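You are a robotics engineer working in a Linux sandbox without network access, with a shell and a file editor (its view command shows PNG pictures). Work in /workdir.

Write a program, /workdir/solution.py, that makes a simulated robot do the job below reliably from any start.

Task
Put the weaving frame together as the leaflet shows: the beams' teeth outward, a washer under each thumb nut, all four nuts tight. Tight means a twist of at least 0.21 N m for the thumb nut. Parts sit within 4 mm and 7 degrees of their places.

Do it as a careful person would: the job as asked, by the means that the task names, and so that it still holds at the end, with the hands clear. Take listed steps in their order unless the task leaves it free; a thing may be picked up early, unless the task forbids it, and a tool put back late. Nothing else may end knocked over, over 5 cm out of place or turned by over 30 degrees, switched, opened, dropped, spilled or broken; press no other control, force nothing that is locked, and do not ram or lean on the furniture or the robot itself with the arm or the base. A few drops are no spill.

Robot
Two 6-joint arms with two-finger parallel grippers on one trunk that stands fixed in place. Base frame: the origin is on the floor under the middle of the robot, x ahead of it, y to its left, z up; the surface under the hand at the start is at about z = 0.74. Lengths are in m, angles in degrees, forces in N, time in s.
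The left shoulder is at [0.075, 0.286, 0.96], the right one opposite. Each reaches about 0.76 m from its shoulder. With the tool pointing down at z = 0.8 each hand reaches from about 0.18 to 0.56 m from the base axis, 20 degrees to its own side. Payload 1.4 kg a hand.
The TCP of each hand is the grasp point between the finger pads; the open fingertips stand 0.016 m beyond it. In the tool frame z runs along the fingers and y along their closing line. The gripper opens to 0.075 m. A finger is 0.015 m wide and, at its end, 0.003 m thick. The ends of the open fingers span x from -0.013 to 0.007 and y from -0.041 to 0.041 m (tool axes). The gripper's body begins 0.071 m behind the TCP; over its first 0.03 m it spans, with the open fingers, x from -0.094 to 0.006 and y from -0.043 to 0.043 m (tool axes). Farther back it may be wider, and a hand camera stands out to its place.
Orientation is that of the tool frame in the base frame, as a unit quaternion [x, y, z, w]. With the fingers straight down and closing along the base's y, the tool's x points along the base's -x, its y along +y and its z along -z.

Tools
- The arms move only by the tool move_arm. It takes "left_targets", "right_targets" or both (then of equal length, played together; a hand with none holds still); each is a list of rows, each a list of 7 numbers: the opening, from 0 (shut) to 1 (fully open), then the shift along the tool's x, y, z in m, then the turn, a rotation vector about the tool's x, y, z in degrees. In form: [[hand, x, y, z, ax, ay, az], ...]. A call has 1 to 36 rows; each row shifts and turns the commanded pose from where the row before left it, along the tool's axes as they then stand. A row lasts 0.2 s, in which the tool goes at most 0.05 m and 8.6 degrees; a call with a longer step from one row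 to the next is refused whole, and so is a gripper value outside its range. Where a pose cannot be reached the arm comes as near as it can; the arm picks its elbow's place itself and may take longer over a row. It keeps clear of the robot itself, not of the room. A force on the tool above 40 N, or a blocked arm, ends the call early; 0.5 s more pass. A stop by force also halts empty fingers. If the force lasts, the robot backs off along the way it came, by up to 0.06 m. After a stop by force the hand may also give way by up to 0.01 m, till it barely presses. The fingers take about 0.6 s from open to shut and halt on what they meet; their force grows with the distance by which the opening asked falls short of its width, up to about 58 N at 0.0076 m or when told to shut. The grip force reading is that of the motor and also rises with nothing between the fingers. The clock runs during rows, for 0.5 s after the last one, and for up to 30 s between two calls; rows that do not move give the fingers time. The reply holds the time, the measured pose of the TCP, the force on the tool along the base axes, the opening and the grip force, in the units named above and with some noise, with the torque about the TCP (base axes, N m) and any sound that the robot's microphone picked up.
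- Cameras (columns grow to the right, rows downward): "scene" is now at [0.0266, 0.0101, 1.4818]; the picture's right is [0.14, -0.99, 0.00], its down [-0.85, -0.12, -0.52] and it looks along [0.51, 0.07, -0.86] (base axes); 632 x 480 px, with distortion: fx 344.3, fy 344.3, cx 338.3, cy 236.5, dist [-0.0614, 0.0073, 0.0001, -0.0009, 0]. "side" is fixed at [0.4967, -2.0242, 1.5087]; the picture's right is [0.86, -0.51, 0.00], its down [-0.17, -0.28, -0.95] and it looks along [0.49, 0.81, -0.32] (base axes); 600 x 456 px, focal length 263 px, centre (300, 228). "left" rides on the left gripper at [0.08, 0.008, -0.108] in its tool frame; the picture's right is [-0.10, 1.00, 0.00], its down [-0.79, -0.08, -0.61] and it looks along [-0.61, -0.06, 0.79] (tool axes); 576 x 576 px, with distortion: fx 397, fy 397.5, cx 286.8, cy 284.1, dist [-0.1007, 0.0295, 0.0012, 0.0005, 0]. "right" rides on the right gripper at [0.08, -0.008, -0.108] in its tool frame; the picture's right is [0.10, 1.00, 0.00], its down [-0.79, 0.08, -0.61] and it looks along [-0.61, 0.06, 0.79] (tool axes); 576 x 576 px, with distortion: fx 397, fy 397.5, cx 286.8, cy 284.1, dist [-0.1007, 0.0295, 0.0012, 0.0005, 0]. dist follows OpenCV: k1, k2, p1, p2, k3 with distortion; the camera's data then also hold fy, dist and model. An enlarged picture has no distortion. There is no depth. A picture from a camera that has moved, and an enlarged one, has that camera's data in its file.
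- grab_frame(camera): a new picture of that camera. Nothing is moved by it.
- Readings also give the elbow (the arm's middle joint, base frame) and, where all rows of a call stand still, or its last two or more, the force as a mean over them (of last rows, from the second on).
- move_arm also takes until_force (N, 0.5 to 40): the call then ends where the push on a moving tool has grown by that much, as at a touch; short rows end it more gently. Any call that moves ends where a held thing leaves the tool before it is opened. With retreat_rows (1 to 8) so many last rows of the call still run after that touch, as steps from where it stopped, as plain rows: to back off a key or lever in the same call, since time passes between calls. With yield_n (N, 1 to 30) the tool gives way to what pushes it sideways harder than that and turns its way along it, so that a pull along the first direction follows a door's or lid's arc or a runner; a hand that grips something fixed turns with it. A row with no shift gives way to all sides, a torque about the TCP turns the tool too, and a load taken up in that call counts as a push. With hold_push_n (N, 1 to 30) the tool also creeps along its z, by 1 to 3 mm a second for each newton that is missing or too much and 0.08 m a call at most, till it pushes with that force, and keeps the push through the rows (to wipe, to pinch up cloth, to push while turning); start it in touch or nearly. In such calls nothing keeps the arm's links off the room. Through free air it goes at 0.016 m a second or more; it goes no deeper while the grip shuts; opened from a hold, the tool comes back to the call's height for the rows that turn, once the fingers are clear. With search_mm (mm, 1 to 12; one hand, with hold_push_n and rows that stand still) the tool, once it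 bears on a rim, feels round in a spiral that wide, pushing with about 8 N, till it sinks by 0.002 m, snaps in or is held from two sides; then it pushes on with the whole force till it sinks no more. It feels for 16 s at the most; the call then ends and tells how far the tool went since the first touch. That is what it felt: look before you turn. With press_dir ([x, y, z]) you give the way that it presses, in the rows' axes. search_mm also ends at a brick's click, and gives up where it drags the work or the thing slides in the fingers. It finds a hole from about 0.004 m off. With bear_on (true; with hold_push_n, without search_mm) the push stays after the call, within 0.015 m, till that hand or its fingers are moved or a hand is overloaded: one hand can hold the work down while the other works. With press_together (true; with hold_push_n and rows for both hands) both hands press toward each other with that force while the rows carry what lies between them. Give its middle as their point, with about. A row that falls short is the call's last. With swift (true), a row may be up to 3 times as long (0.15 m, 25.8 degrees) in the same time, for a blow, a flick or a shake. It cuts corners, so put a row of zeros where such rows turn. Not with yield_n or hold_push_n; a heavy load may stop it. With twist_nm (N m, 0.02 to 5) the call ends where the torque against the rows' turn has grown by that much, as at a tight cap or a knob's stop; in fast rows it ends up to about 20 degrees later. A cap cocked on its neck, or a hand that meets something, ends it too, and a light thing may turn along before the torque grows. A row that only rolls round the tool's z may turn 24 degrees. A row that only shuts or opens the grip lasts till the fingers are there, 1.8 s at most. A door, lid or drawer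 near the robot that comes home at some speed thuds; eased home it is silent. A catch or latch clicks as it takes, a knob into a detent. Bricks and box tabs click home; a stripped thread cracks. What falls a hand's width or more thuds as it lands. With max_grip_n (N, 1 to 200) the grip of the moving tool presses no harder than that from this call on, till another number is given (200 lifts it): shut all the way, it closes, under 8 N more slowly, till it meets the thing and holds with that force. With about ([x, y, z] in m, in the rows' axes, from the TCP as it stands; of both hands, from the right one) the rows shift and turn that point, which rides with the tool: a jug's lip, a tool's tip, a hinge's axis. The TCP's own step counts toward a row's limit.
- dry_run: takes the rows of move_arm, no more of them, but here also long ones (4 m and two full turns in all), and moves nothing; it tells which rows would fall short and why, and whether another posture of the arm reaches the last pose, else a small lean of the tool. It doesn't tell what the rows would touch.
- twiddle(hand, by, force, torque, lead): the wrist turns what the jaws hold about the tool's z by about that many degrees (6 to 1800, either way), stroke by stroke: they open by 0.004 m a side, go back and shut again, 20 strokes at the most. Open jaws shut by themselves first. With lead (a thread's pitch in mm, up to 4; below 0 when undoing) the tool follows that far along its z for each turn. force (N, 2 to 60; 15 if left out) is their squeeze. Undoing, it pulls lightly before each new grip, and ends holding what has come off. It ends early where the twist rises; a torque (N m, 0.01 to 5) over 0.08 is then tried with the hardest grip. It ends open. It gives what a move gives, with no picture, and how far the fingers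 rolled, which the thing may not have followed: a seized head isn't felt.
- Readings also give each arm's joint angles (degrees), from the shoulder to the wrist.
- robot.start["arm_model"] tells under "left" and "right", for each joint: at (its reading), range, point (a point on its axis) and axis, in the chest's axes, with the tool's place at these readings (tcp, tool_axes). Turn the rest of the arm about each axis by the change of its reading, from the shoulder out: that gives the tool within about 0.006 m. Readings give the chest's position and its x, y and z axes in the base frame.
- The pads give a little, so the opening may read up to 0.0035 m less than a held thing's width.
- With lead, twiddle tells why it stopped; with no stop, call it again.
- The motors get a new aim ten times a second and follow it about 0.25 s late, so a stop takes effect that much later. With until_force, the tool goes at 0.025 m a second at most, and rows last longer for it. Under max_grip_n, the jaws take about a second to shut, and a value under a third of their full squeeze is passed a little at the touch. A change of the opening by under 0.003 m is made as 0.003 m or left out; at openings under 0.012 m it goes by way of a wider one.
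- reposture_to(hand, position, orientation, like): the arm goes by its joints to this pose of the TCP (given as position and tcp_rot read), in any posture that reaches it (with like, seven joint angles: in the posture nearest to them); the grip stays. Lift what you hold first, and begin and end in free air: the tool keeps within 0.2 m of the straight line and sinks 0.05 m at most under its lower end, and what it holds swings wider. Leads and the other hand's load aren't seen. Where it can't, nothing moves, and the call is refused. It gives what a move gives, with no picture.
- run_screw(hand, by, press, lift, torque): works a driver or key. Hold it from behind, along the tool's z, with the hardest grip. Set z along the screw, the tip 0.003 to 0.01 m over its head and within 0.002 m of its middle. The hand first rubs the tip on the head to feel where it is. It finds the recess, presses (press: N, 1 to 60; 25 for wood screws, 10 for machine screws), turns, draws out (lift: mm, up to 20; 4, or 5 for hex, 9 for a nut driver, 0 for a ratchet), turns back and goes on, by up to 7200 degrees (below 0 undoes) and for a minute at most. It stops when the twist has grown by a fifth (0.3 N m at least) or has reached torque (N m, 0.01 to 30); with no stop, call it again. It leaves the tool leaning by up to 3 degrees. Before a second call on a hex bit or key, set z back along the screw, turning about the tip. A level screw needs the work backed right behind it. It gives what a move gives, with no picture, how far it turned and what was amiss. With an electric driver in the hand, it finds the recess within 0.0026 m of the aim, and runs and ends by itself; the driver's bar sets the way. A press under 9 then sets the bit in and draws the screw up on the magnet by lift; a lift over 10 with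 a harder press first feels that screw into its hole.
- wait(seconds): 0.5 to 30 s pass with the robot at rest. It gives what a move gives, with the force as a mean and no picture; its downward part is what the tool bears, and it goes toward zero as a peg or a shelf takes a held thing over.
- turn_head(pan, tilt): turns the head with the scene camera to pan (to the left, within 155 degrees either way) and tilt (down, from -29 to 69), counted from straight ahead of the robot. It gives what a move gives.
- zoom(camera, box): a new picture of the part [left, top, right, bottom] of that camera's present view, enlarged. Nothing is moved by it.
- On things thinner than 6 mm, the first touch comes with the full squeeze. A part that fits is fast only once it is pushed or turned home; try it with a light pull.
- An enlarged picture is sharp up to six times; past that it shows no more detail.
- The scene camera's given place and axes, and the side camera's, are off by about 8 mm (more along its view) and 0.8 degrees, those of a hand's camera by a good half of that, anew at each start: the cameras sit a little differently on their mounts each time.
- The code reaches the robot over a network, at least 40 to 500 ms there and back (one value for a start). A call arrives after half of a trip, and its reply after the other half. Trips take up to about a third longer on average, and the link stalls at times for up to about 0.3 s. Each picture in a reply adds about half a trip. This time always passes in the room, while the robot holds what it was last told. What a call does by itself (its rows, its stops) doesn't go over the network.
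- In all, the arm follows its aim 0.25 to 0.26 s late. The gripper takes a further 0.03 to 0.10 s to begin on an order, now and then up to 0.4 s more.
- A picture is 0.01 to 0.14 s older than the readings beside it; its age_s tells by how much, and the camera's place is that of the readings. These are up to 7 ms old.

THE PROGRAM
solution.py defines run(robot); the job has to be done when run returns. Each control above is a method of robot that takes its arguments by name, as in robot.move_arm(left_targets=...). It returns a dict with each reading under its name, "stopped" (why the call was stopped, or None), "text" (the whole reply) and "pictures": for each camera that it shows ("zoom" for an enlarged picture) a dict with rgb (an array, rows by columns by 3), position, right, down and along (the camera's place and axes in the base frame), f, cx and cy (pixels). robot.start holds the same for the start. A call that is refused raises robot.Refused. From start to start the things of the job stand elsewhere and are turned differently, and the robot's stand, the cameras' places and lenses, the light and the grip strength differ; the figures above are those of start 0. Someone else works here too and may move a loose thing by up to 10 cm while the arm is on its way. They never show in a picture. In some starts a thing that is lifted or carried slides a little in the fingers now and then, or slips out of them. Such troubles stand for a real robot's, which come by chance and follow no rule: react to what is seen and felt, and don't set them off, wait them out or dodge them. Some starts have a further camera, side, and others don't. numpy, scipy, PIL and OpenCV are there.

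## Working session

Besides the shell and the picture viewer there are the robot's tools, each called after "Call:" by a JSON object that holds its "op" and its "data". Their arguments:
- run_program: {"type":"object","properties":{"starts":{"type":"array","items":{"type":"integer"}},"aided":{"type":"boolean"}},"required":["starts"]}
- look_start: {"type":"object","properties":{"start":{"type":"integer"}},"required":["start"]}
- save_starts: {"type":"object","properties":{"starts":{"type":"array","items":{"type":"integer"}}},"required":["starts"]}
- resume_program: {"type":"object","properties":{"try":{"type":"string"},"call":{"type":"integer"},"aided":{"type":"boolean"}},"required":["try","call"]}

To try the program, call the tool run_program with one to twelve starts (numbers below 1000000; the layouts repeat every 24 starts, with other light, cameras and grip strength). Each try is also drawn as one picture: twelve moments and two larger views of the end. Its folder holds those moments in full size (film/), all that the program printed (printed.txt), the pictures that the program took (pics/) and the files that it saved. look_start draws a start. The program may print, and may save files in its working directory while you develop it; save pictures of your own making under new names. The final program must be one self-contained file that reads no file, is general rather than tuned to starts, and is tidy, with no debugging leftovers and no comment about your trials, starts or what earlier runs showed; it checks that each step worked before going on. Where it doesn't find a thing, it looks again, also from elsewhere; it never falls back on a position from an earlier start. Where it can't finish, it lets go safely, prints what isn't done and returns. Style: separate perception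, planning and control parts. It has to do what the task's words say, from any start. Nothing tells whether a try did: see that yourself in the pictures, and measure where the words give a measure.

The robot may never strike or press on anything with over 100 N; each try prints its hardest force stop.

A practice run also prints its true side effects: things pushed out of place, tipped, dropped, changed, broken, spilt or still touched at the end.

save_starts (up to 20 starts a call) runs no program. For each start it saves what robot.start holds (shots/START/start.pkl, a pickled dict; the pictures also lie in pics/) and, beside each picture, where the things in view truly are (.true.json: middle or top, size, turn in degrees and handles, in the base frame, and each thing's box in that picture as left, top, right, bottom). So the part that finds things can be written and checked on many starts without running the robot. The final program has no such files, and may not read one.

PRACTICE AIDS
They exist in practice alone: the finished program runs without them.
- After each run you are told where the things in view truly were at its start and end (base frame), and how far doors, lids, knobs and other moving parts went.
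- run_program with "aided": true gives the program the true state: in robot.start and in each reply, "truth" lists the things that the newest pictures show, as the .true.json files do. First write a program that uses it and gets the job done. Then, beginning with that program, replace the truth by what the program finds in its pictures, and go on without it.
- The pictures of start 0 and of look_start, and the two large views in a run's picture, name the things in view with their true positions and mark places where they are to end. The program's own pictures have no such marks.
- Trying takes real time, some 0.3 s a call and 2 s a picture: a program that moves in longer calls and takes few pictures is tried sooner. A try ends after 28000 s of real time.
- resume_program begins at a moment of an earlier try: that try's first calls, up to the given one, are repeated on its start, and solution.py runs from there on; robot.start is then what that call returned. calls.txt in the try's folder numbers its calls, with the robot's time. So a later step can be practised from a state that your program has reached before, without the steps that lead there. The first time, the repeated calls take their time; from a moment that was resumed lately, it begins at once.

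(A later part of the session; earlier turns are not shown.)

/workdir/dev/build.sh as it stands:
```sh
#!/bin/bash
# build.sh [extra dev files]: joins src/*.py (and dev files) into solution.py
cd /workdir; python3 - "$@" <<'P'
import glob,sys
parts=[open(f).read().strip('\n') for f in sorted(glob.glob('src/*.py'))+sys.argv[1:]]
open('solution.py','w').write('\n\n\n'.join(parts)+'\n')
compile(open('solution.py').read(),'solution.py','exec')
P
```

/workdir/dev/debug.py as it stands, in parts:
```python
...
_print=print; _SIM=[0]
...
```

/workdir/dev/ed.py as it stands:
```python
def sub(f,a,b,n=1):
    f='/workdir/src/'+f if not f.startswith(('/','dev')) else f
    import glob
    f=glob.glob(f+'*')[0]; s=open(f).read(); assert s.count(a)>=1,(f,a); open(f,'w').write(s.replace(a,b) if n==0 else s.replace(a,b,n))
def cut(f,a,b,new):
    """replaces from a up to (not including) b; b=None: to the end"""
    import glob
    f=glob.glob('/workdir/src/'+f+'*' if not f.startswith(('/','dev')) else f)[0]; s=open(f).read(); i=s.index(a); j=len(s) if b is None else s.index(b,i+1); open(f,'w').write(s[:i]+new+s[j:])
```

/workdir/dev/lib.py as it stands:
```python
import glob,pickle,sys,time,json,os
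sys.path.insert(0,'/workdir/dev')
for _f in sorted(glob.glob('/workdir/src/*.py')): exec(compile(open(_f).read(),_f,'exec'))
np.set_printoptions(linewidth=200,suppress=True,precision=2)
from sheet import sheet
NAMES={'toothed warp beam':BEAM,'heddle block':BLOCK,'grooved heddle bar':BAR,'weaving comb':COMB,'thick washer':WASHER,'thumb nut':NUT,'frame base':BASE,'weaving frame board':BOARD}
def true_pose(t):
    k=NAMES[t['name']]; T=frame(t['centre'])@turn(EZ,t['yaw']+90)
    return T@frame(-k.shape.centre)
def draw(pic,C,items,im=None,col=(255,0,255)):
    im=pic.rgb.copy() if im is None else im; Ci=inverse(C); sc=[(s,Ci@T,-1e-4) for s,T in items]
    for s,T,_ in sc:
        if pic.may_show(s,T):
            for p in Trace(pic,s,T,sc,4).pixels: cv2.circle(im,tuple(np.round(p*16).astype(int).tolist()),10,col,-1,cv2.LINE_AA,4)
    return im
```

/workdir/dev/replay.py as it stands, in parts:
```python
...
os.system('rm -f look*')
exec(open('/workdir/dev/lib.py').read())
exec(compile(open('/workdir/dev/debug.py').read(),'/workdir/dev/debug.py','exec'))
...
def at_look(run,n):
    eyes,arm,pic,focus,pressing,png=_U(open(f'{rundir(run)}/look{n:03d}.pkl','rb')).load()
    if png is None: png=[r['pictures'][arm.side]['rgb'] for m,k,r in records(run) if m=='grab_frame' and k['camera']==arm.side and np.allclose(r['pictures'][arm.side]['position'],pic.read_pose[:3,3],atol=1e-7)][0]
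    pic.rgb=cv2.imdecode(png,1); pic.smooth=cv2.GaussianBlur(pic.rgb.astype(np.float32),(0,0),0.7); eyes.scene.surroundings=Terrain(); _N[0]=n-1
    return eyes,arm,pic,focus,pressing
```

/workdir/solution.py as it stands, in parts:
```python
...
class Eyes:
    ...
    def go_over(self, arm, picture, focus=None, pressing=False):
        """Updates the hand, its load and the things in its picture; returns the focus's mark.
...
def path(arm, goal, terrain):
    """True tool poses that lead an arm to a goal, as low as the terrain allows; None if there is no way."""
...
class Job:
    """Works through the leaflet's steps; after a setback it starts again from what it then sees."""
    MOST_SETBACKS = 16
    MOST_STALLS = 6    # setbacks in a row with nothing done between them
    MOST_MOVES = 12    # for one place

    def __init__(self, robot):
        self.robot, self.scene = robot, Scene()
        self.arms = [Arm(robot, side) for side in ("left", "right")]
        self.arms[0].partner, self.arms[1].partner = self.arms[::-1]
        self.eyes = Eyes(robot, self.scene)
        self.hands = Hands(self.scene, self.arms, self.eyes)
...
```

```bash
cd /workdir; export OMP_NUM_THREADS=1; python3 - <<'E'
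import sys; sys.path.insert(0,'/workdir/dev')
from ed import *
sub('70','MOST_SETBACKS = 16','MOST_SETBACKS = 24')
sub('70','MOST_STALLS = 6 ','MOST_STALLS = 8 ')
E
dev/build.sh dev/debug.py; python3 -c "import ast;ast.parse(open('solution.py').read())"; cat > /tmp/t.py <<'E'
exec(open('/workdir/dev/replay.py').read())
for run,n in (('039_start42',180),('039_start42',193),('039_start46',204),('039_start46',208),('038_start40',207)):
    e,arm,pic,focus,pr=at_look(run,n)[:5]
    _print(focus and focus.kind.name, round(e.go_over(arm,pic,focus,pr),2))
E
python3 /tmp/t.py
```

```text
bar 0.71
bar 0.74
comb 0.67
comb 0.72
bar 0.02
```

```bash
cd /workdir && ls && wc -l solution.py src/*.py && cat dev/build.sh
```

```text
dev
pics
runs
shots
solution.py
src
start0
  2691 solution.py
    16 src/00_head.py
   197 src/10_geometry.py
   230 src/20_kit.py
   141 src/25_world.py
   317 src/30_vision.py
   252 src/32_finding.py
   273 src/34_tracking.py
   152 src/40_kinematics.py
   373 src/50_planning.py
    94 src/60_control.py
   263 src/65_handling.py
   134 src/67_screwing.py
   100 src/70_job.py
  5233 total
#!/bin/bash
# build.sh [extra dev files]: joins src/*.py (and dev files) into solution.py
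cd /workdir; python3 - "$@" <<'P'
import glob,sys
parts=[open(f).read().strip('\n') for f in sorted(glob.glob('src/*.py'))+sys.argv[1:]]
open('solution.py','w').write('\n\n\n'.join(parts)+'\n')
compile(open('solution.py').read(),'solution.py','exec')
P
```

```bash
cd /workdir && dev/build.sh dev/debug.py && wc -l solution.py && cat dev/resume.txt 2>/dev/null; df -h /workdir | tail -1; du -sh runs
```

```text
2691 solution.py
/workdir/runs/024_start0/snap0392.pkl
/dev/vda        252G   36G   46G  44% /
34G	runs
```

```bash
cd /workdir && grep -n "resume" dev/debug.py | head
```

```text
118:    path=open('/workdir/dev/resume.txt').read().strip(); h=restore(path); open('first.txt','w').write(str(_CALLS[0]))
```

```bash
cd /workdir && sed -n 108,135p dev/debug.py
```

```text
Eyes.find_again=_fa2
def print(*a):
    e=_sys.exc_info()
    log('SETBACK' if e[0] else 'PRINT',*a,'<'.join(f.name for f in _tb.extract_tb(e[2])[::-1] if not f.name.startswith('_')) if e[0] else '', f"sim {_SIM[0]:.0f} real {_time.time()-_T0:.0f}")
    if e[0] and not issubclass(e[0],Setback): log(_tb.format_exc())
    _sys.stdout.write(' '.join(map(str,a))+'\n')
_realrun=run
def run(robot):
    robot=Proxy(robot)
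    if robot.start['time_s']==0: return _realrun(robot)
    path=open('/workdir/dev/resume.txt').read().strip(); h=restore(path); open('first.txt','w').write(str(_CALLS[0]))
    for a in h.arms:
        old=a.reading; a.note(robot.start); log('resync',gap(old,a.reading))
        if gap(old,a.reading)[0]>.003: a.aim=a.reading
    j=Job.__new__(Job); j.robot,j.scene,j.arms,j.eyes,j.hands,j.calibrated=robot,h.scene,h.arms,h.eyes,h,True; j.troubles=(Setback,robot.Refused,ValueError,IndexError)
    lo=j.look_over
    def once(): j.look_over=lo
    j.look_over=once; j.work(); h.clear(); j.report()
```

Call:
{"op": "run_program", "data": {"starts": [63,66,97,99,103,104,102,98,107,105,111,114]}}

```text
start 63: the program ran to its end; ended at 1249 s after 707 calls; force stops 0; side effects: none; picture: runs/040_start63/film.png
truly, at the start (base frame, m): toothed warp beam middle [0.41, 0.32, 0.767], turned -90.0 degrees; heddle block middle [0.443, -0.317, 0.753], turned 20.0 degrees; toothed warp beam middle [0.41, 0.39, 0.767], turned -90.0 degrees; heddle block middle [0.581, -0.225, 0.755], turned -32.0 degrees; grooved heddle bar middle [0.41, 0.471, 0.766], turned -90.0 degrees; weaving comb middle [0.52, -0.24, 0.789], turned -90.0 degrees; thick washer middle [0.445, -0.08, 0.759], turned -90.0 degrees; thick washer middle [0.445, -0.135, 0.759], turned -90.0 degrees; thick washer middle [0.445, -0.19, 0.759], turned -90.0 degrees; thick washer middle [0.445, -0.245, 0.759], turned -90.0 degrees; thumb nut middle [0.387, -0.106, 0.756], turned 69.0 degrees; thumb nut middle [0.298, -0.108, 0.756], turned -31.0 degrees; thumb nut middle [0.318, -0.241, 0.756], turned -66.0 degrees; thumb nut middle [0.299, -0.171, 0.756], turned -175.0 degrees; frame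 base middle [0.42, 0.12, 0.776], turned -90.0 degrees; weaving frame board middle [0.41, 0.12, 0.754], turned -90.0 degrees
truly, at the end (base frame, m): toothed warp beam middle [0.416, 0.235, 0.777], turned 91.0 degrees; heddle block middle [0.494, 0.093, 0.78], turned 91.0 degrees; toothed warp beam middle [0.421, 0.006, 0.777], turned -89.0 degrees; heddle block middle [0.344, 0.09, 0.78], turned 91.0 degrees; grooved heddle bar middle [0.417, 0.091, 0.794], turned -89.0 degrees; weaving comb middle [0.418, 0.161, 0.791], turned -90.0 degrees; thick washer middle [0.495, 0.011, 0.787], turned -24.0 degrees; thick washer middle [0.345, 0.01, 0.787], turned -30.0 degrees; thick washer middle [0.341, 0.23, 0.787], turned 68.0 degrees; thumb nut middle [0.342, 0.23, 0.796], turned 115.0 degrees; thumb nut middle [0.492, 0.232, 0.796], turned -170.0 degrees; thumb nut middle [0.346, 0.01, 0.796], turned -62.0 degrees; thumb nut middle [0.496, 0.012, 0.796], turned -163.0 degrees
The weaving frame is put together.

start 66: the program ran to its end; ended at 1269 s after 646 calls; force stops 0; side effects: none; picture: runs/040_start66/film.png
truly, at the start (base frame, m): toothed warp beam middle [0.41, 0.27, 0.767], turned -90.0 degrees; heddle block middle [0.483, -0.124, 0.772], turned 74.0 degrees; toothed warp beam middle [0.41, 0.34, 0.767], turned -90.0 degrees; heddle block middle [0.52, -0.2, 0.776], turned -90.0 degrees; grooved heddle bar middle [0.371, 0.513, 0.751], turned 89.0 degrees; weaving comb middle [0.52, -0.29, 0.789], turned -90.0 degrees; thick washer middle [0.445, -0.13, 0.759], turned -90.0 degrees; thick washer middle [0.445, -0.185, 0.759], turned -90.0 degrees; thick washer middle [0.445, -0.24, 0.759], turned -90.0 degrees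; thick washer middle [0.445, -0.295, 0.759], turned -90.0 degrees; thumb nut middle [0.301, -0.127, 0.756], turned 173.0 degrees; thumb nut middle [0.397, -0.173, 0.756], turned 17.0 degrees; thumb nut middle [0.309, -0.282, 0.756], turned 120.0 degrees; thumb nut middle [0.491, -0.339, 0.756], turned -13.0 degrees; frame base middle [0.42, 0.07, 0.776], turned -90.0 degrees; weaving frame board middle [0.41, 0.07, 0.754], turned -90.0 degrees
truly, at the end (base frame, m): toothed warp beam middle [0.415, -0.045, 0.777], turned -90.0 degrees; heddle block middle [0.341, 0.04, 0.78], turned 89.0 degrees; toothed warp beam middle [0.418, 0.184, 0.777], turned 89.0 degrees; heddle block middle [0.491, 0.039, 0.78], turned -90.0 degrees; grooved heddle bar middle [0.416, 0.039, 0.794], turned 90.0 degrees; weaving comb middle [0.416, 0.11, 0.791], turned -90.0 degrees; thick washer middle [0.493, 0.18, 0.787], turned 37.0 degrees; thick washer middle [0.49, -0.041, 0.787], turned -61.0 degrees; thick washer middle [0.34, -0.039, 0.787], turned -53.0 degrees; thumb nut middle [0.492, 0.179, 0.796], turned -149.0 degrees; thumb nut middle [0.49, -0.041, 0.796], turned 58.0 degrees; thumb nut middle [0.34, -0.04, 0.796], turned -164.0 degrees; thumb nut middle [0.342, 0.18, 0.796], turned -18.0 degrees
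Looking again: the left hand did not get there (stopped in row 17 (left hand): the held thing left the tool; the commanded pose is now the measured one).
The weaving frame is put together.

start 97: the program ran to its end; ended at 1579 s after 842 calls; force stops 0; side effects: none; picture: runs/040_start97/film.png
truly, at the start (base frame, m): toothed warp beam middle [0.51, 0.37, 0.767], turned -90.0 degrees; heddle block middle [0.649, -0.269, 0.753], turned 146.0 degrees; toothed warp beam middle [0.51, 0.44, 0.767], turned -90.0 degrees; heddle block middle [0.392, -0.155, 0.772], turned -151.0 degrees; grooved heddle bar middle [0.472, 0.586, 0.76], turned 82.0 degrees; weaving comb middle [0.62, -0.19, 0.789], turned -90.0 degrees; thick washer middle [0.545, -0.03, 0.759], turned -90.0 degrees; thick washer middle [0.545, -0.085, 0.759], turned -90.0 degrees; thick washer middle [0.545, -0.14, 0.759], turned -90.0 degrees; thick washer middle [0.545, -0.195, 0.759], turned -90.0 degrees; thumb nut middle [0.436, -0.028, 0.756], turned 9.0 degrees; thumb nut middle [0.489, -0.088, 0.756], turned -177.0 degrees; thumb nut middle [0.484, -0.214, 0.756], turned -50.0 degrees; thumb nut middle [0.375, -0.235, 0.756], turned 74.0 degrees; frame base middle [0.52, 0.17, 0.776], turned -90.0 degrees; weaving frame board middle [0.51, 0.17, 0.754], turned -90.0 degrees
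truly, at the end (base frame, m): toothed warp beam middle [0.527, 0.057, 0.777], turned -88.0 degrees; heddle block middle [0.45, 0.139, 0.78], turned -88.0 degrees; toothed warp beam middle [0.521, 0.286, 0.777], turned 91.0 degrees; heddle block middle [0.6, 0.143, 0.78], turned -88.0 degrees; grooved heddle bar middle [0.524, 0.141, 0.794], turned 92.0 degrees; weaving comb middle [0.523, 0.211, 0.791], turned -88.0 degrees; thumb nut middle [0.596, 0.283, 0.796], turned -20.0 degrees; thumb nut middle [0.602, 0.063, 0.796], turned -149.0 degrees; thumb nut middle [0.452, 0.059, 0.796], turned -90.0 degrees; thumb nut middle [0.446, 0.279, 0.796], turned -162.0 degrees
The weaving frame is put together.

start 99: the program ran to its end; ended at 1421 s after 724 calls; force stops 0; side effects: none; picture: runs/040_start99/film.png
truly, at the start (base frame, m): toothed warp beam middle [0.51, 0.32, 0.767], turned -90.0 degrees; heddle block middle [0.571, -0.324, 0.75], turned 126.0 degrees; toothed warp beam middle [0.51, 0.39, 0.767], turned -90.0 degrees; heddle block middle [0.538, -0.288, 0.772], turned -70.0 degrees; grooved heddle bar middle [0.453, 0.516, 0.76], turned -163.0 degrees; weaving comb middle [0.62, -0.24, 0.789], turned -90.0 degrees; thick washer middle [0.545, -0.08, 0.759], turned -90.0 degrees; thick washer middle [0.545, -0.135, 0.759], turned -90.0 degrees; thick washer middle [0.545, -0.19, 0.759], turned -90.0 degrees; thick washer middle [0.545, -0.245, 0.759], turned -90.0 degrees; thumb nut middle [0.393, -0.059, 0.756], turned -111.0 degrees; thumb nut middle [0.456, -0.044, 0.756], turned -88.0 degrees; thumb nut middle [0.402, -0.177, 0.756], turned 66.0 degrees; thumb nut middle [0.479, -0.226, 0.756], turned 79.0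 degrees; frame base middle [0.52, 0.12, 0.776], turned -90.0 degrees; weaving frame board middle [0.51, 0.12, 0.754], turned -90.0 degrees
truly, at the end (base frame, m): toothed warp beam middle [0.523, 0.008, 0.777], turned -90.0 degrees; heddle block middle [0.448, 0.092, 0.78], turned -90.0 degrees; toothed warp beam middle [0.524, 0.236, 0.777], turned 90.0 degrees; heddle block middle [0.598, 0.091, 0.78], turned -90.0 degrees; grooved heddle bar middle [0.521, 0.091, 0.794], turned 90.0 degrees; weaving comb middle [0.523, 0.162, 0.791], turned -90.0 degrees; thumb nut middle [0.599, 0.231, 0.796], turned -129.0 degrees; thumb nut middle [0.449, 0.232, 0.796], turned -50.0 degrees; thumb nut middle [0.448, 0.012, 0.796], turned 82.0 degrees; thumb nut middle [0.598, 0.011, 0.796], turned 166.0 degrees
The weaving frame is put together.

start 103: the program ran to its end; ended at 1537 s after 766 calls; force stops 0; side effects: none; picture: runs/040_start103/film.png
truly, at the start (base frame, m): toothed warp beam middle [0.51, 0.32, 0.767], turned -90.0 degrees; heddle block middle [0.639, -0.025, 0.759], turned -33.0 degrees; toothed warp beam middle [0.51, 0.39, 0.767], turned -90.0 degrees; heddle block middle [0.683, -0.284, 0.753], turned 70.0 degrees; grooved heddle bar middle [0.465, 0.507, 0.76], turned 59.0 degrees; weaving comb middle [0.62, -0.24, 0.789], turned -90.0 degrees; thick washer middle [0.545, -0.08, 0.759], turned -90.0 degrees; thick washer middle [0.545, -0.135, 0.759], turned -90.0 degrees; thick washer middle [0.545, -0.19, 0.759], turned -90.0 degrees; thick washer middle [0.545, -0.245, 0.759], turned -90.0 degrees; thumb nut middle [0.523, -0.295, 0.756], turned 25.0 degrees; thumb nut middle [0.395, -0.096, 0.756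], turned -38.0 degrees; thumb nut middle [0.372, -0.203, 0.756], turned 115.0 degrees; thumb nut middle [0.401, -0.266, 0.756], turned 79.0 degrees; frame base middle [0.52, 0.12, 0.776], turned -90.0 degrees; weaving frame board middle [0.51, 0.12, 0.754], turned -90.0 degrees
truly, at the end (base frame, m): toothed warp beam middle [0.523, 0.008, 0.777], turned -89.0 degrees; heddle block middle [0.597, 0.093, 0.78], turned -89.0 degrees; toothed warp beam middle [0.52, 0.236, 0.777], turned 91.0 degrees; heddle block middle [0.447, 0.091, 0.78], turned 91.0 degrees; grooved heddle bar middle [0.521, 0.091, 0.794], turned 91.0 degrees; weaving comb middle [0.521, 0.162, 0.791], turned 91.0 degrees; thick washer middle [0.448, 0.012, 0.787], turned -61.0 degrees; thumb nut middle [0.445, 0.231, 0.796], turned 5.0 degrees; thumb nut middle [0.595, 0.233, 0.796], turned 49.0 degrees; thumb nut middle [0.598, 0.013, 0.796], turned 175.0 degrees; thumb nut middle [0.448, 0.011, 0.796], turned 81.0 degrees
The weaving frame is put together.

start 104: the program ran to its end; ended at 1341 s after 721 calls; force stops 0; side effects: none; picture: runs/040_start104/film.png
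truly, at the start (base frame, m): toothed warp beam middle [0.41, 0.37, 0.767], turned -90.0 degrees; heddle block middle [0.279, -0.014, 0.772], turned 53.0 degrees; toothed warp beam middle [0.41, 0.44, 0.767], turned -90.0 degrees; heddle block middle [0.467, -0.123, 0.767], turned -9.0 degrees; grooved heddle bar middle [0.401, 0.55, 0.76], turned 93.0 degrees; weaving comb middle [0.52, -0.19, 0.789], turned -90.0 degrees; thick washer middle [0.445, -0.03, 0.759], turned -90.0 degrees; thick washer middle [0.445, -0.085, 0.759], turned -90.0 degrees; thick washer middle [0.444, -0.143, 0.759], turned -85.0 degrees; thick washer middle [0.445, -0.195, 0.759], turned -90.0 degrees; thumb nut middle [0.268, -0.095, 0.756], turned 78.0 degrees; thumb nut middle [0.329, -0.259, 0.751], turned -6.0 degrees; thumb nut middle [0.402, -0.174, 0.756], turned 91.0 degrees; thumb nut middle [0.285, -0.162, 0.756], turned 26.0 degrees; frame base middle [0.42, 0.17, 0.776], turned -90.0 degrees; weaving frame board middle [0.41, 0.17, 0.754], turned -90.0 degrees
truly, at the end (base frame, m): toothed warp beam middle [0.414, 0.287, 0.777], turned 91.0 degrees; heddle block middle [0.492, 0.143, 0.78], turned 91.0 degrees; toothed warp beam middle [0.418, 0.057, 0.777], turned -89.0 degrees; heddle block middle [0.342, 0.141, 0.78], turned -89.0 degrees; grooved heddle bar middle [0.416, 0.142, 0.794], turned 91.0 degrees; weaving comb middle [0.416, 0.212, 0.791], turned 91.0 degrees; thick washer middle [0.339, 0.282, 0.787], turned -51.0 degrees; thick washer middle [0.343, 0.06, 0.787], turned -14.0 degrees; thumb nut middle [0.489, 0.284, 0.796], turned -178.0 degrees; thumb nut middle [0.339, 0.281, 0.796], turned 137.0 degrees; thumb nut middle [0.343, 0.061, 0.796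], turned 2.0 degrees; thumb nut middle [0.493, 0.064, 0.796], turned -165.0 degrees
Looking again: the bar is not in the fingers as it was.
The weaving frame is put together.

start 102: the program ran to its end; ended at 1371 s after 697 calls; force stops 0; side effects: none; picture: runs/040_start102/film.png
truly, at the start (base frame, m): toothed warp beam middle [0.51, 0.32, 0.767], turned -90.0 degrees; heddle block middle [0.481, -0.115, 0.772], turned 70.0 degrees; toothed warp beam middle [0.51, 0.39, 0.767], turned -90.0 degrees; heddle block middle [0.62, -0.15, 0.776], turned -90.0 degrees; grooved heddle bar middle [0.515, 0.528, 0.76], turned 91.0 degrees; weaving comb middle [0.62, -0.24, 0.789], turned -90.0 degrees; thick washer middle [0.545, -0.08, 0.759], turned -90.0 degrees; thick washer middle [0.545, -0.135, 0.759], turned -90.0 degrees; thick washer middle [0.545, -0.19, 0.759], turned -90.0 degrees; thick washer middle [0.545, -0.245, 0.759], turned -90.0 degrees; thumb nut middle [0.423, -0.045, 0.756], turned 60.0 degrees; thumb nut middle [0.538, -0.309, 0.749], turned -170.0 degrees; thumb nut middle [0.374, -0.253, 0.756], turned 97.0 degrees; thumb nut middle [0.495, -0.23, 0.756], turned -62.0 degrees; frame base middle [0.52, 0.12, 0.776], turned -90.0 degrees; weaving frame board middle [0.51, 0.12, 0.754], turned -90.0 degrees
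truly, at the end (base frame, m): toothed warp beam middle [0.529, 0.008, 0.777], turned -89.0 degrees; heddle block middle [0.602, 0.095, 0.78], turned 91.0 degrees; toothed warp beam middle [0.523, 0.238, 0.777], turned 92.0 degrees; heddle block middle [0.452, 0.091, 0.78], turned -88.0 degrees; grooved heddle bar middle [0.527, 0.093, 0.794], turned 92.0 degrees; weaving comb middle [0.525, 0.163, 0.791], turned 91.0 degrees; thumb nut middle [0.598, 0.235, 0.796], turned 145.0 degrees; thumb nut middle [0.604, 0.015, 0.796], turned -29.0 degrees; thumb nut middle [0.454, 0.011, 0.796], turned -112.0 degrees; thumb nut middle [0.448, 0.231, 0.796], turned -83.0 degrees
The weaving frame is put together.

start 98: the program ran to its end; ended at 1121 s after 639 calls; force stops 0; side effects: none; picture: runs/040_start98/film.png
truly, at the start (base frame, m): toothed warp beam middle [0.41, 0.22, 0.767], turned -90.0 degrees; heddle block middle [0.509, -0.391, 0.772], turned -5.0 degrees; toothed warp beam middle [0.41, 0.29, 0.767], turned -90.0 degrees; heddle block middle [0.428, -0.384, 0.772], turned -87.0 degrees; weaving comb middle [0.52, -0.34, 0.789], turned -90.0 degrees; thick washer middle [0.445, -0.18, 0.759], turned -90.0 degrees; thick washer middle [0.445, -0.235, 0.759], turned -90.0 degrees; thick washer middle [0.445, -0.29, 0.759], turned -90.0 degrees; thick washer middle [0.445, -0.345, 0.759], turned -90.0 degrees; thumb nut middle [0.375, -0.189, 0.756], turned -169.0 degrees; thumb nut middle [0.406, -0.142, 0.756], turned 0.0 degrees; thumb nut middle [0.284, -0.29, 0.756], turned -98.0 degrees; thumb nut middle [0.303, -0.368, 0.756], turned 2.0 degrees; frame base middle [0.42, 0.02, 0.776], turned -90.0 degrees; weaving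 frame board middle [0.41, 0.02, 0.754], turned -90.0 degrees; leaflet middle [0.644, 0.088, 0.888], turned -92.0 degrees
truly, at the end (base frame, m): toothed warp beam middle [0.415, -0.094, 0.777], turned -91.0 degrees; heddle block middle [0.491, -0.011, 0.78], turned 89.0 degrees; toothed warp beam middle [0.419, 0.135, 0.777], turned 89.0 degrees; heddle block middle [0.342, -0.009, 0.78], turned 89.0 degrees; grooved heddle bar middle [0.416, -0.009, 0.794], turned -91.0 degrees; weaving comb middle [0.418, 0.06, 0.791], turned -91.0 degrees; thick washer middle [0.34, -0.088, 0.787], turned 149.0 degrees; thick washer middle [0.49, -0.09, 0.787], turned 102.0 degrees; thick washer middle [0.494, 0.128, 0.787], turned 45.0 degrees; thumb nut middle [0.494, 0.129, 0.796], turned -63.0 degrees; thumb nut middle [0.344, 0.131, 0.796], turned -77.0 degrees; thumb nut middle [0.49, -0.091, 0.796], turned 138.0 degrees; thumb nut middle [0.34, -0.089, 0.796], turned -38.0 degrees
The weaving frame is put together.

start 107: the program ran to its end; ended at 1319 s after 660 calls; force stops 0; side effects: none; picture: runs/040_start107/film.png
truly, at the start (base frame, m): toothed warp beam middle [0.46, 0.22, 0.767], turned -90.0 degrees; heddle block middle [0.57, -0.18, 0.776], turned -90.0 degrees; toothed warp beam middle [0.46, 0.29, 0.767], turned -90.0 degrees; heddle block middle [0.433, -0.284, 0.772], turned 15.0 degrees; grooved heddle bar middle [0.479, 0.4, 0.76], turned -64.0 degrees; weaving comb middle [0.57, -0.34, 0.789], turned -90.0 degrees; thick washer middle [0.495, -0.18, 0.759], turned -90.0 degrees; thick washer middle [0.495, -0.235, 0.759], turned -90.0 degrees; thick washer middle [0.495, -0.29, 0.759], turned -90.0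 degrees; thick washer middle [0.495, -0.345, 0.759], turned -90.0 degrees; thumb nut middle [0.316, -0.217, 0.756], turned -46.0 degrees; thumb nut middle [0.423, -0.203, 0.756], turned 42.0 degrees; thumb nut middle [0.348, -0.317, 0.756], turned -98.0 degrees; thumb nut middle [0.448, -0.348, 0.756], turned -121.0 degrees; frame base middle [0.47, 0.02, 0.776], turned -90.0 degrees; weaving frame board middle [0.46, 0.02, 0.754], turned -90.0 degrees
truly, at the end (base frame, m): toothed warp beam middle [0.468, -0.094, 0.777], turned -89.0 degrees; heddle block middle [0.392, -0.009, 0.78], turned -90.0 degrees; toothed warp beam middle [0.467, 0.136, 0.777], turned 90.0 degrees; heddle block middle [0.543, -0.008, 0.78], turned 90.0 degrees; grooved heddle bar middle [0.467, -0.008, 0.794], turned -90.0 degrees; weaving comb middle [0.468, 0.061, 0.791], turned -90.0 degrees; thick washer middle [0.544, -0.088, 0.787], turned -9.0 degrees; thick washer middle [0.393, -0.089, 0.787], turned -89.0 degrees; thick washer middle [0.541, 0.131, 0.787], turned -151.0 degrees; thumb nut middle [0.542, 0.132, 0.796], turned 55.0 degrees; thumb nut middle [0.543, -0.088, 0.796], turned 120.0 degrees; thumb nut middle [0.392, 0.131, 0.796], turned -13.0 degrees; thumb nut middle [0.393, -0.089, 0.796], turned -5.0 degrees
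The weaving frame is put together.

start 105: the program ran to its end; ended at 1499 s after 709 calls; force stops 0; side effects: none; picture: runs/040_start105/film.png
truly, at the start (base frame, m): toothed warp beam middle [0.51, 0.27, 0.767], turned -90.0 degrees; heddle block middle [0.494, -0.088, 0.772], turned 7.0 degrees; toothed warp beam middle [0.51, 0.34, 0.767], turned -90.0 degrees; heddle block middle [0.417, -0.254, 0.772], turned 9.0 degrees; grooved heddle bar middle [0.458, 0.48, 0.76], turned 2.0 degrees; weaving comb middle [0.62, -0.29, 0.789], turned -90.0 degrees; thick washer middle [0.545, -0.13, 0.759], turned -90.0 degrees; thick washer middle [0.545, -0.185, 0.759], turned -90.0 degrees; thick washer middle [0.545, -0.24, 0.759], turned -90.0 degrees; thick washer middle [0.545, -0.295, 0.759], turned -90.0 degrees; thumb nut middle [0.461, -0.146, 0.756], turned 79.0 degrees; thumb nut middle [0.513, -0.343, 0.756], turned -29.0 degrees; thumb nut middle [0.401, -0.194, 0.756], turned 34.0 degrees; thumb nut middle [0.382, -0.337, 0.756], turned -156.0 degrees; frame base middle [0.52, 0.07, 0.776], turned -90.0 degrees; weaving frame board middle [0.51, 0.07, 0.754], turned -90.0 degrees
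truly, at the end (base frame, m): toothed warp beam middle [0.528, -0.043, 0.777], turned -89.0 degrees; heddle block middle [0.601, 0.044, 0.78], turned 91.0 degrees; toothed warp beam middle [0.522, 0.187, 0.777], turned 91.0 degrees; heddle block middle [0.451, 0.041, 0.78], turned 91.0 degrees; grooved heddle bar middle [0.527, 0.043, 0.794], turned -89.0 degrees; weaving comb middle [0.525, 0.112, 0.791], turned -89.0 degrees; thumb nut middle [0.598, 0.184, 0.796], turned 140.0 degrees; thumb nut middle [0.448, 0.18, 0.796], turned -74.0 degrees; thumb nut middle [0.603, -0.036, 0.796], turned 159.0 degrees; thumb nut middle [0.453, -0.04, 0.796], turned -122.0 degrees
The weaving frame is put together.

start 111: the program ran to its end; ended at 1485 s after 902 calls; force stops 0; side effects: none; picture: runs/040_start111/film.png
truly, at the start (base frame, m): toothed warp beam middle [0.41, 0.32, 0.767], turned -90.0 degrees; heddle block middle [0.443, -0.317, 0.753], turned 20.0 degrees; toothed warp beam middle [0.41, 0.39, 0.767], turned -90.0 degrees; heddle block middle [0.581, -0.225, 0.755], turned -32.0 degrees; grooved heddle bar middle [0.41, 0.471, 0.766], turned -90.0 degrees; weaving comb middle [0.52, -0.24, 0.789], turned -90.0 degrees; thick washer middle [0.445, -0.08, 0.759], turned -90.0 degrees; thick washer middle [0.445, -0.135, 0.759], turned -90.0 degrees; thick washer middle [0.445, -0.19, 0.759], turned -90.0 degrees; thick washer middle [0.445, -0.245, 0.759], turned -90.0 degrees; thumb nut middle [0.387, -0.106, 0.756], turned 69.0 degrees; thumb nut middle [0.298, -0.108, 0.756], turned -31.0 degrees; thumb nut middle [0.318, -0.241, 0.756], turned -66.0 degrees; thumb nut middle [0.299, -0.171, 0.756], turned -175.0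 degrees; frame base middle [0.42, 0.12, 0.776], turned -90.0 degrees; weaving frame board middle [0.41, 0.12, 0.754], turned -90.0 degrees
truly, at the end (base frame, m): toothed warp beam middle [0.42, 0.005, 0.777], turned -89.0 degrees; heddle block middle [0.493, 0.091, 0.78], turned 91.0 degrees; toothed warp beam middle [0.415, 0.235, 0.777], turned 91.0 degrees; heddle block middle [0.343, 0.088, 0.78], turned 91.0 degrees; grooved heddle bar middle [0.417, 0.089, 0.794], turned -89.0 degrees; weaving comb middle [0.417, 0.16, 0.791], turned 91.0 degrees; thick washer middle [0.341, 0.228, 0.787], turned 39.0 degrees; thumb nut middle [0.34, 0.228, 0.796], turned 1.0 degrees; thumb nut middle [0.49, 0.231, 0.796], turned -172.0 degrees; thumb nut middle [0.345, 0.008, 0.796], turned -129.0 degrees; thumb nut middle [0.494, 0.011, 0.796], turned -166.0 degrees
Looking again: the right hand did not get there (stopped in row 5 (right hand): the held thing left the tool; the commanded pose is now the measured one).
Looking again: the bar is not in the fingers as it was.
The weaving frame is put together.

start 114: the program ran to its end; ended at 1196 s after 664 calls; force stops 0; side effects: none; picture: runs/040_start114/film.png
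truly, at the start (base frame, m): toothed warp beam middle [0.41, 0.27, 0.767], turned -90.0 degrees; heddle block middle [0.483, -0.124, 0.772], turned 74.0 degrees; toothed warp beam middle [0.41, 0.34, 0.767], turned -90.0 degrees; heddle block middle [0.52, -0.2, 0.776], turned -90.0 degrees; grooved heddle bar middle [0.371, 0.513, 0.751], turned 89.0 degrees; weaving comb middle [0.52, -0.29, 0.789], turned -90.0 degrees; thick washer middle [0.445, -0.13, 0.759], turned -90.0 degrees; thick washer middle [0.445, -0.185, 0.759], turned -90.0 degrees; thick washer middle [0.445, -0.24, 0.759], turned -90.0 degrees; thick washer middle [0.445, -0.295, 0.759], turned -90.0 degrees; thumb nut middle [0.301, -0.127, 0.756], turned 173.0 degrees; thumb nut middle [0.397, -0.173, 0.756], turned 17.0 degrees; thumb nut middle [0.309, -0.282, 0.756], turned 120.0 degrees; thumb nut middle [0.491, -0.339, 0.756], turned -13.0 degrees; frame base middle [0.42, 0.07, 0.776], turned -90.0 degrees; weaving frame board middle [0.41, 0.07, 0.754], turned -90.0 degrees
truly, at the end (base frame, m): toothed warp beam middle [0.414, -0.043, 0.777], turned -91.0 degrees; heddle block middle [0.34, 0.042, 0.78], turned 89.0 degrees; toothed warp beam middle [0.417, 0.186, 0.777], turned 89.0 degrees; heddle block middle [0.49, 0.04, 0.78], turned -91.0 degrees; grooved heddle bar middle [0.416, 0.041, 0.794], turned 89.0 degrees; weaving comb middle [0.417, 0.111, 0.791], turned 89.0 degrees; thick washer middle [0.492, 0.181, 0.787], turned -8.0 degrees; thick washer middle [0.34, -0.037, 0.787], turned -28.0 degrees; thick washer middle [0.49, -0.039, 0.787], turned -31.0 degrees; thumb nut middle [0.492, 0.18, 0.796], turned 13.0 degrees; thumb nut middle [0.49, -0.04, 0.796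], turned 179.0 degrees; thumb nut middle [0.34, -0.038, 0.796], turned 5.0 degrees; thumb nut middle [0.342, 0.182, 0.796], turned -24.0 degrees
The weaving frame is put together.
```

```bash
cd /workdir; for d in runs/040_*; do echo "$d $(grep -ci 'twist\|tight' $d/log.txt)"; done; grep -i 'twist\|tight' runs/040_start102/log.txt | cut -c1-200 | head -20
```

```text
runs/040_start102 0
runs/040_start103 0
runs/040_start104 0
runs/040_start105 0
runs/040_start107 0
runs/040_start111 0
runs/040_start114 0
runs/040_start63 0
runs/040_start66 0
runs/040_start97 0
runs/040_start98 0
runs/040_start99 0
```

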